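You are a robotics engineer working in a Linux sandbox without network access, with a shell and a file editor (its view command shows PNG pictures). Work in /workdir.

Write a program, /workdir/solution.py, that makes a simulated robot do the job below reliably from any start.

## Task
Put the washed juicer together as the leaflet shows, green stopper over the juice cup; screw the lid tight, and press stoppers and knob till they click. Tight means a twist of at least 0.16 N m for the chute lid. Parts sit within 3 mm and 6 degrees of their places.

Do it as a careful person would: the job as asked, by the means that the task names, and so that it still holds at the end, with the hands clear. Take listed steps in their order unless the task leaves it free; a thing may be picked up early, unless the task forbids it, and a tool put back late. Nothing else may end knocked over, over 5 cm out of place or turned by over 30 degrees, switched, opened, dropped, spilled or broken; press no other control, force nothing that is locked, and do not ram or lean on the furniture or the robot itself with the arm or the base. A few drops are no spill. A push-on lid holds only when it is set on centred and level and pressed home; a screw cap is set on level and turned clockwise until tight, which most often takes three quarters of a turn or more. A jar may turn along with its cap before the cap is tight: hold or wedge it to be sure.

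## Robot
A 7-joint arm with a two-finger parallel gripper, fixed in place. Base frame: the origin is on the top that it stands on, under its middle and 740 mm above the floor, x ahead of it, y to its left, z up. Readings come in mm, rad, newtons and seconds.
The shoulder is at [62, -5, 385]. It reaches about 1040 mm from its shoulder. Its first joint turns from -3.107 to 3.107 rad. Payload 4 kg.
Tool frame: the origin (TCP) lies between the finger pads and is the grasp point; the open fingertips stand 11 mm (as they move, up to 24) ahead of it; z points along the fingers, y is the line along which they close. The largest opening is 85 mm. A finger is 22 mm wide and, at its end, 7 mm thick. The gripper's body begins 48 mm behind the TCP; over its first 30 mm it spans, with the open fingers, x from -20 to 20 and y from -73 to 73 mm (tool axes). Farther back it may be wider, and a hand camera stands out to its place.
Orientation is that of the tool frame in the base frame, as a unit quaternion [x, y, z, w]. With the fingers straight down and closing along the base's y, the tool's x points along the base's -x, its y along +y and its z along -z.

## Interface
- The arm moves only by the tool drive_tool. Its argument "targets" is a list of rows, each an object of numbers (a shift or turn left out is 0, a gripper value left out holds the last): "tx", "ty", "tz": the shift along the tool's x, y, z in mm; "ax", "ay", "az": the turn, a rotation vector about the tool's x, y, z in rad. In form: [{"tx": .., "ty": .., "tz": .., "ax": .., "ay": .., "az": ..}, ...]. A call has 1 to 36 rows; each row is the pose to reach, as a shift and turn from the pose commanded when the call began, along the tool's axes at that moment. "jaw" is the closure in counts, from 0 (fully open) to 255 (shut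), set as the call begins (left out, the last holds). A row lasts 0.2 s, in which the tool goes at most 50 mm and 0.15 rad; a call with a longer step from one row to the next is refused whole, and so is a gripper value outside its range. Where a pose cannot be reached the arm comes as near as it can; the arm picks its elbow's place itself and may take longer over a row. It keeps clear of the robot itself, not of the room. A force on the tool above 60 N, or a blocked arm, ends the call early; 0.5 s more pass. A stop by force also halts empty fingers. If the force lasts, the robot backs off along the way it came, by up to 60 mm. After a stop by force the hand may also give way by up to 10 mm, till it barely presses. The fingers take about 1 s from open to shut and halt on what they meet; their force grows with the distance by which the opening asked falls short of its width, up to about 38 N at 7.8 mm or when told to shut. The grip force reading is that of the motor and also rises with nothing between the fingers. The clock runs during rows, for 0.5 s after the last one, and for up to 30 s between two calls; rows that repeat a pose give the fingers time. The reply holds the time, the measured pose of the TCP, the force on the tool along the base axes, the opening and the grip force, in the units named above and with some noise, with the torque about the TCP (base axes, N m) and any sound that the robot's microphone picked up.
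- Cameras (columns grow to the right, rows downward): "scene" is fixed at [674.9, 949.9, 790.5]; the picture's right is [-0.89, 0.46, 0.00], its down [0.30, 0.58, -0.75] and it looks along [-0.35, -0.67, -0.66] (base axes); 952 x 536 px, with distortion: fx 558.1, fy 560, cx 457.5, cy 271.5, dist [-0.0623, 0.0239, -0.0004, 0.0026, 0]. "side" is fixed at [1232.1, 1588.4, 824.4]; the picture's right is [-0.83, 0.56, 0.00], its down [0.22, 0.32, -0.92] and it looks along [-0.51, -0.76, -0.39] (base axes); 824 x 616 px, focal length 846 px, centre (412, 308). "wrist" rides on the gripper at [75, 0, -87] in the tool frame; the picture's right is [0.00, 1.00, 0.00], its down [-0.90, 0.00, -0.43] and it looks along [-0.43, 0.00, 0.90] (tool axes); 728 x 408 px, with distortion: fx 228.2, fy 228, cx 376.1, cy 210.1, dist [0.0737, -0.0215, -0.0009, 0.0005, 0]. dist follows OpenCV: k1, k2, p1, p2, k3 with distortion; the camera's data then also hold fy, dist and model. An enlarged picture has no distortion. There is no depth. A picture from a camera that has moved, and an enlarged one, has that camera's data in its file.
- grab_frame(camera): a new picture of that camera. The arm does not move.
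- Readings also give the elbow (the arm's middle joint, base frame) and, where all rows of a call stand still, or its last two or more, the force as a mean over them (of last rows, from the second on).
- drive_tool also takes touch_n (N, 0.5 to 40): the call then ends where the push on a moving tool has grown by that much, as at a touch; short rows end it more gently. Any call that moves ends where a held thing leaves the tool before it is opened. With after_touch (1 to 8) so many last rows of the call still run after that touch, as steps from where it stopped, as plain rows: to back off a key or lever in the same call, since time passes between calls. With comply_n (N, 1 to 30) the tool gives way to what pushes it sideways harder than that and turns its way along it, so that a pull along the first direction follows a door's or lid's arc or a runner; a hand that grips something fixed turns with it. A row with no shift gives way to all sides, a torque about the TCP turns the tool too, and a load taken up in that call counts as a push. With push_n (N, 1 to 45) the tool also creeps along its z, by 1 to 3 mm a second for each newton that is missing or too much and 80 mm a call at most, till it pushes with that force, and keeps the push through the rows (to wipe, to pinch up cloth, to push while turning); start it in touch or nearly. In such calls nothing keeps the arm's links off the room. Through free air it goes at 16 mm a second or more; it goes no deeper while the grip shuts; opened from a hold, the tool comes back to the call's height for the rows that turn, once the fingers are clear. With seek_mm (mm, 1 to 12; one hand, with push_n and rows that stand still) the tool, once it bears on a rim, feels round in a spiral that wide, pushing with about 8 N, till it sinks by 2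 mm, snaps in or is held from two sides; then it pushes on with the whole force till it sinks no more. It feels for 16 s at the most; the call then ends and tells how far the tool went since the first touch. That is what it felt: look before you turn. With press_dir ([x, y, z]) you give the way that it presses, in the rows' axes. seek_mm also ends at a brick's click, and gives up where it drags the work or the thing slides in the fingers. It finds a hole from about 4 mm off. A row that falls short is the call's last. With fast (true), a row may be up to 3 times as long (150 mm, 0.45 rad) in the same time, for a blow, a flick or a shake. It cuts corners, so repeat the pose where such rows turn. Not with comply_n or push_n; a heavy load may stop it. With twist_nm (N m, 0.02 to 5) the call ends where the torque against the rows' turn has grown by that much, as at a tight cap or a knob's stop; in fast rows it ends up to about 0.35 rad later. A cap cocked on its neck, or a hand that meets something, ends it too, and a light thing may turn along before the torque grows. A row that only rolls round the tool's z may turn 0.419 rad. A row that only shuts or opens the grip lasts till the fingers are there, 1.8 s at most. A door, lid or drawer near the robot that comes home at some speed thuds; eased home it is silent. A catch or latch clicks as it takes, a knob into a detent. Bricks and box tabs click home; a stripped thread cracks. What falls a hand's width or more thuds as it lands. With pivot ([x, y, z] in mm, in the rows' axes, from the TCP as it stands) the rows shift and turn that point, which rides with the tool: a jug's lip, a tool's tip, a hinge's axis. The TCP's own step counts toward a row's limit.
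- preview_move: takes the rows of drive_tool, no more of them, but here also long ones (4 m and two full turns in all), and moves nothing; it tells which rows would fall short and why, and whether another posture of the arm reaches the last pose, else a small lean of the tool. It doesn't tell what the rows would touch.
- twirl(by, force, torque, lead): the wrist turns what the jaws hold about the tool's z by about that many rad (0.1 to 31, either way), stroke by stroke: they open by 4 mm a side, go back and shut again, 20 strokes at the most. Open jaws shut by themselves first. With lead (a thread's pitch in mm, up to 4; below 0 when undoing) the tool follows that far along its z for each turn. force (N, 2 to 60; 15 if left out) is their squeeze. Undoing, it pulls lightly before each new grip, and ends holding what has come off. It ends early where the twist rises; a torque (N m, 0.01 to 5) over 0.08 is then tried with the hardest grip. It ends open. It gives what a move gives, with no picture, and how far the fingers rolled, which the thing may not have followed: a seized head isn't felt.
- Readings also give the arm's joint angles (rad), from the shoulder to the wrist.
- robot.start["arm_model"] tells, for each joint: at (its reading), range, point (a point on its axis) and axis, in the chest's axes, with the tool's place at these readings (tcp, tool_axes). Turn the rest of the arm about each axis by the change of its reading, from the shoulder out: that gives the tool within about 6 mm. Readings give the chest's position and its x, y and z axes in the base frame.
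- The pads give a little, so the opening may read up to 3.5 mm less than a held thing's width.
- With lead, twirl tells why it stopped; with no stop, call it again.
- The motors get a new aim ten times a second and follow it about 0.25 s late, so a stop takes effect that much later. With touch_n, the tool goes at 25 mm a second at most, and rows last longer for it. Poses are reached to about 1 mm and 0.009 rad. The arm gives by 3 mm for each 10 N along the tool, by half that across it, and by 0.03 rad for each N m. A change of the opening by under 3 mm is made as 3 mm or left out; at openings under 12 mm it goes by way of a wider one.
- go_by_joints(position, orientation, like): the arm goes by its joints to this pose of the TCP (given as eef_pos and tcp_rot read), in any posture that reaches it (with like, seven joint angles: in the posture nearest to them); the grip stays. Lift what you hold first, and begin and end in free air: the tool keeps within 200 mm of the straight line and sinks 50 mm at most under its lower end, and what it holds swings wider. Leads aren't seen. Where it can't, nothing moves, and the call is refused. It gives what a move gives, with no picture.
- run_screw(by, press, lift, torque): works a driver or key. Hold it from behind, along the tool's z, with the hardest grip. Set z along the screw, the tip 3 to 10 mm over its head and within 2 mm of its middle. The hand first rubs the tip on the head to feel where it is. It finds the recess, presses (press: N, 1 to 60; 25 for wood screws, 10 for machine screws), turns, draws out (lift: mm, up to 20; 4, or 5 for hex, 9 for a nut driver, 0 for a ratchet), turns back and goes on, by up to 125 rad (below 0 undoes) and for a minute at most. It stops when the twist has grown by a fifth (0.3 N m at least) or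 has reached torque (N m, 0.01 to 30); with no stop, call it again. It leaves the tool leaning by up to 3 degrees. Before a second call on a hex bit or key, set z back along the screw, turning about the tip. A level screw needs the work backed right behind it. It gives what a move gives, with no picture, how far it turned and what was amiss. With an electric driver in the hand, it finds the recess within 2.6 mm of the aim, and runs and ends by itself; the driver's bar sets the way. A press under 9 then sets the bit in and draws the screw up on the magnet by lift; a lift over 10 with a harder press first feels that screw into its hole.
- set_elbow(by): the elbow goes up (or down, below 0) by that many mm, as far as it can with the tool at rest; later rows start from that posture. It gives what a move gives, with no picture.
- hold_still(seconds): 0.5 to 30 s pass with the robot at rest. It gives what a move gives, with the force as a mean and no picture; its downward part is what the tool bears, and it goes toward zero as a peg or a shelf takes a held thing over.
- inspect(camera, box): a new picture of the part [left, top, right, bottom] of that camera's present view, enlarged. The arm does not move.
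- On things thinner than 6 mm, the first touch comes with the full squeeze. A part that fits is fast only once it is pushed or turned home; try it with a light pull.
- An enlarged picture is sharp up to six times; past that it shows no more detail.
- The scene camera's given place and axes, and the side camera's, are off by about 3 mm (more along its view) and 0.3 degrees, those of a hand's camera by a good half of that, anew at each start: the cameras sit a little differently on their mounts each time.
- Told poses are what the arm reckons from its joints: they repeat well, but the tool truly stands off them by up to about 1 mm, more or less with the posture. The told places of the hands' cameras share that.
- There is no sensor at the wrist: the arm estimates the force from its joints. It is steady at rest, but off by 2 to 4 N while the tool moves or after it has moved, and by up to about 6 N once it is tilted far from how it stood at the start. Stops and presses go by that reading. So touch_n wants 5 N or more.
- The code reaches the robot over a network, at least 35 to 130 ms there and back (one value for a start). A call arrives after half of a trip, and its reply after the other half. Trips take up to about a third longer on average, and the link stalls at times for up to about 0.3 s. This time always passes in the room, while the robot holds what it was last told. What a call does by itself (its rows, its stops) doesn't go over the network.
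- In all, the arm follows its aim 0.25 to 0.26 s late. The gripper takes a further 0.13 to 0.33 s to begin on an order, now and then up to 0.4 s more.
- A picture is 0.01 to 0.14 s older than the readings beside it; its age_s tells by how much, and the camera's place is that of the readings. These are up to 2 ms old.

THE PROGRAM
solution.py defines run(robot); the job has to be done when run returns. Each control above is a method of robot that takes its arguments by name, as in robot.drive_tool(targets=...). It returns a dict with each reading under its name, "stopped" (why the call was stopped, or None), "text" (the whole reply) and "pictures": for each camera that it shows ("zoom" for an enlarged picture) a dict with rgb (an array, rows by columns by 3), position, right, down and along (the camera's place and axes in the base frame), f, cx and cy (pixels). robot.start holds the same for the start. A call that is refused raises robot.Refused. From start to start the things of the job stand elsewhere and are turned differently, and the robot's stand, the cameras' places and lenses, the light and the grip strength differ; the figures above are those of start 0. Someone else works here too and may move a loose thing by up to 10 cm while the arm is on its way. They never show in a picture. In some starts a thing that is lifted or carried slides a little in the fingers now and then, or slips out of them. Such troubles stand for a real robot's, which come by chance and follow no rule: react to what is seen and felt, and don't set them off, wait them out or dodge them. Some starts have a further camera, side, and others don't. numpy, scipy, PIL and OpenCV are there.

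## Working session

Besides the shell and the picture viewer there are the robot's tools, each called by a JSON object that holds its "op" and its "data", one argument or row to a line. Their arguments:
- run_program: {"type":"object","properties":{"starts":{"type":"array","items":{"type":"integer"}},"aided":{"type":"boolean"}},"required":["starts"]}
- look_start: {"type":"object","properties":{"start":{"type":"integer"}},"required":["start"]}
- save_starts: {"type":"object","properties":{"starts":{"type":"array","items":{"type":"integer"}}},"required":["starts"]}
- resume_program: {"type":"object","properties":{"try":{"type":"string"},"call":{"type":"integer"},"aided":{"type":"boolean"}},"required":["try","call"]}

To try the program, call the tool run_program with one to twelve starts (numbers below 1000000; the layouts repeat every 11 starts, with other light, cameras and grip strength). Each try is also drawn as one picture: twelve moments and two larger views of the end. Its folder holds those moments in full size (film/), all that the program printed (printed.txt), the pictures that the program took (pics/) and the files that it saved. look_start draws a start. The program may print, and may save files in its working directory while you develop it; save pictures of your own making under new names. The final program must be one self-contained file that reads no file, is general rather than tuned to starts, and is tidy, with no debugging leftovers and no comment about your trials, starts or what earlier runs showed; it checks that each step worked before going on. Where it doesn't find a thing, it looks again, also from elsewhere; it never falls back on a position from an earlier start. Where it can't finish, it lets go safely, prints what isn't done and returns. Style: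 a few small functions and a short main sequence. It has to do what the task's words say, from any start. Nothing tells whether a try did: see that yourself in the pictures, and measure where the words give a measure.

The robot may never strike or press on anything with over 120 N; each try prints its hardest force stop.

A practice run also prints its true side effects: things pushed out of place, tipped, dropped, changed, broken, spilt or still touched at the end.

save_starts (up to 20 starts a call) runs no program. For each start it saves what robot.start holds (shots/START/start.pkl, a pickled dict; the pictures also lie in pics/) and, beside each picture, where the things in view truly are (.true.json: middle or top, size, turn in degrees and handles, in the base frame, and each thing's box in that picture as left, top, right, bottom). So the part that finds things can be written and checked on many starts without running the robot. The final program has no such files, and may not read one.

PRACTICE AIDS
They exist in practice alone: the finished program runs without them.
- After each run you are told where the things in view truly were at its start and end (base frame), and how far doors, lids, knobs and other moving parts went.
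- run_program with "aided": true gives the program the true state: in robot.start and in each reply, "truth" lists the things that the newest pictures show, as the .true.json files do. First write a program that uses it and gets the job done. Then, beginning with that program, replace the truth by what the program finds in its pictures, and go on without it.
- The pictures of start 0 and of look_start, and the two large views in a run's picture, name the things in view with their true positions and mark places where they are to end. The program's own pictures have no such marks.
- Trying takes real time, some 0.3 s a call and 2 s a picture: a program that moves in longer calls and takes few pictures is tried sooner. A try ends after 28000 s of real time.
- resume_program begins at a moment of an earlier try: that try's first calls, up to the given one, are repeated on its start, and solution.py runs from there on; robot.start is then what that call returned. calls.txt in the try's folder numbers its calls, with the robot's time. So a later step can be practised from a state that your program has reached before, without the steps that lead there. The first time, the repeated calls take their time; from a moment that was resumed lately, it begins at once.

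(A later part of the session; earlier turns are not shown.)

View /workdir/runs/035_start149/film.png

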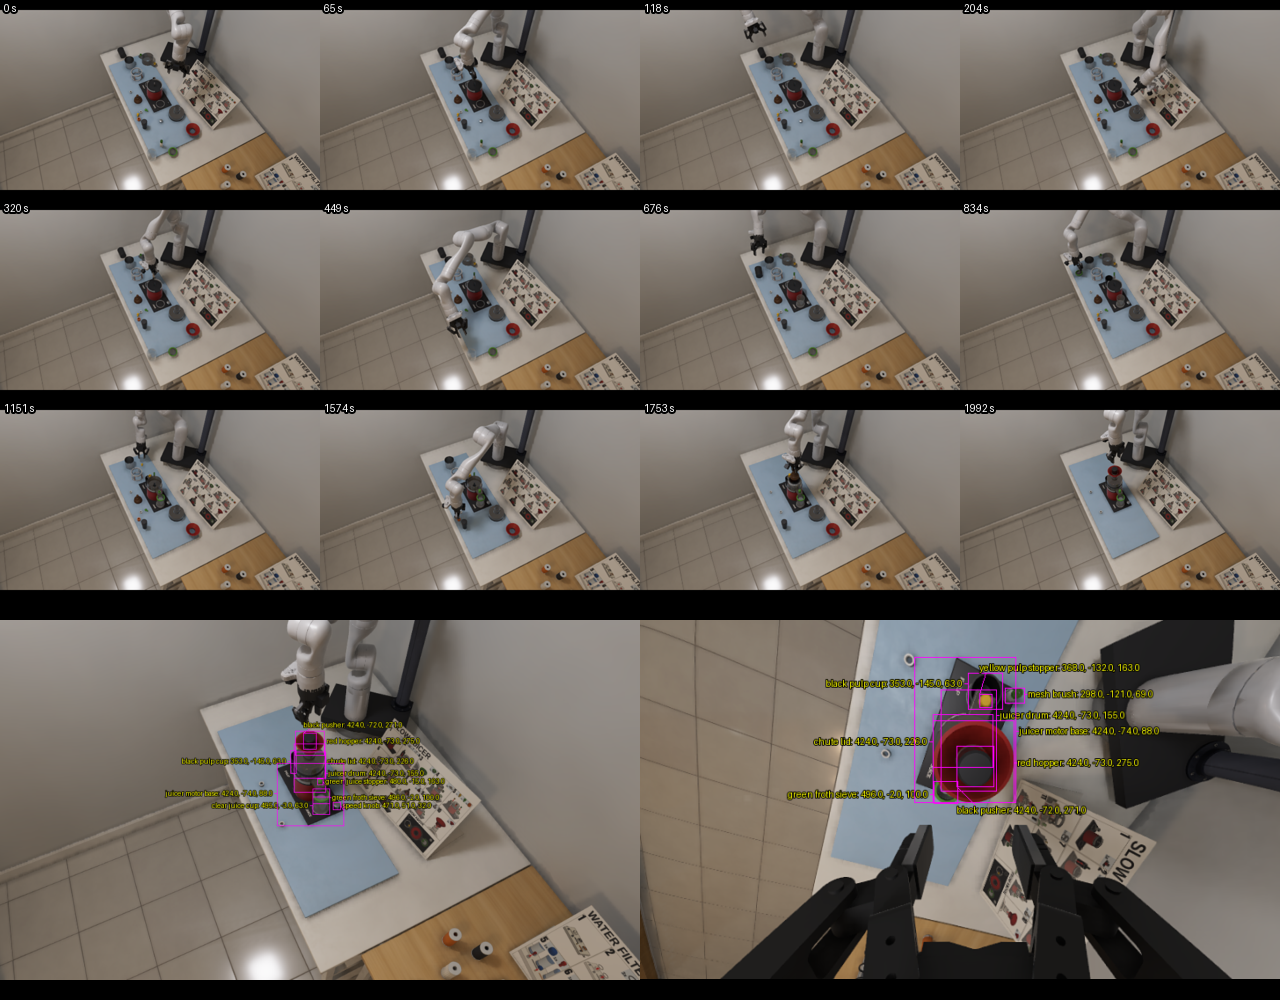

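View /workdir/runs/035_start144/film.png

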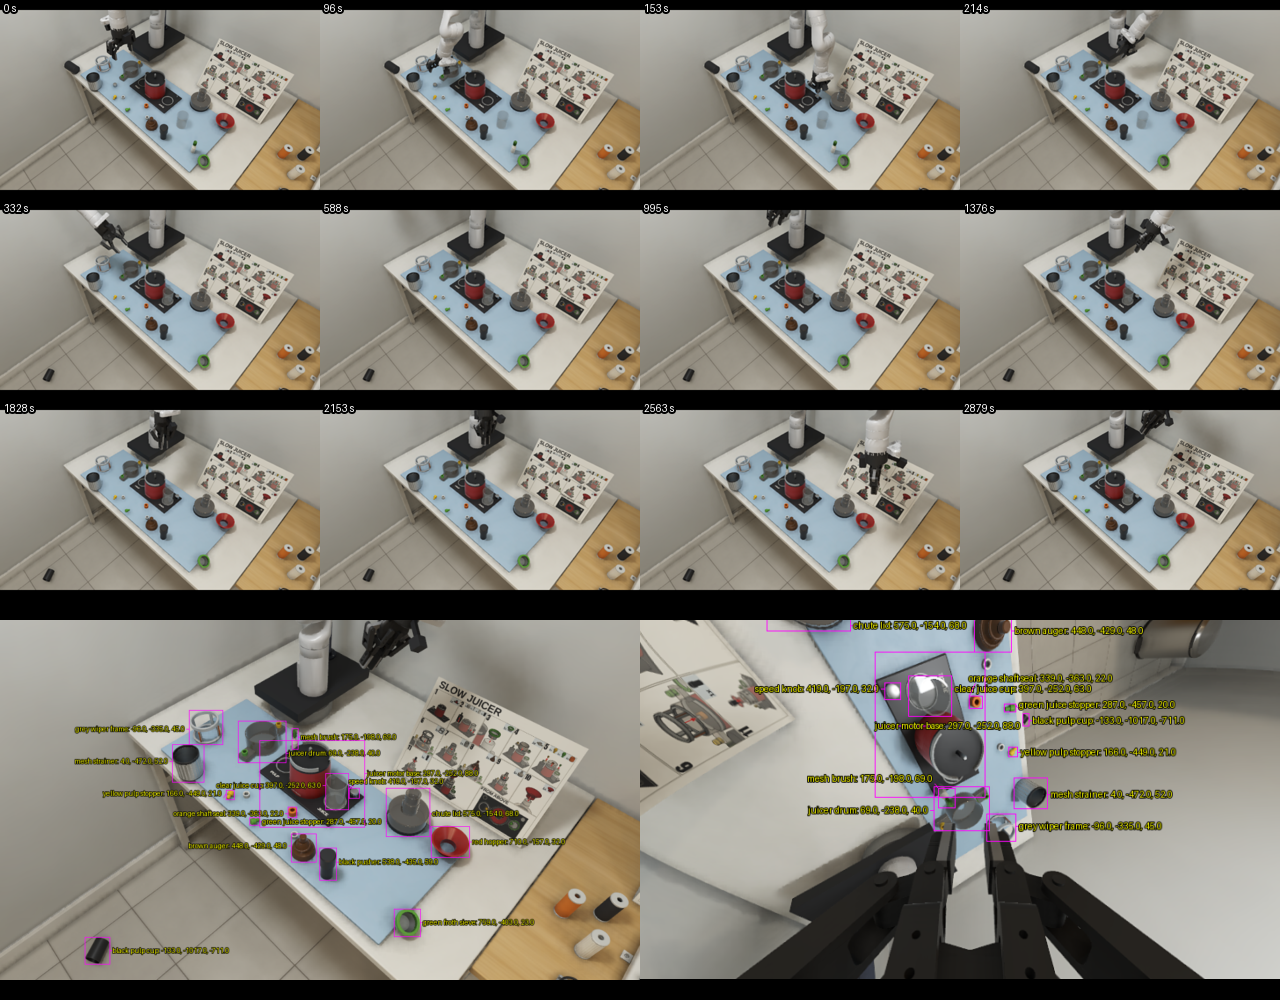

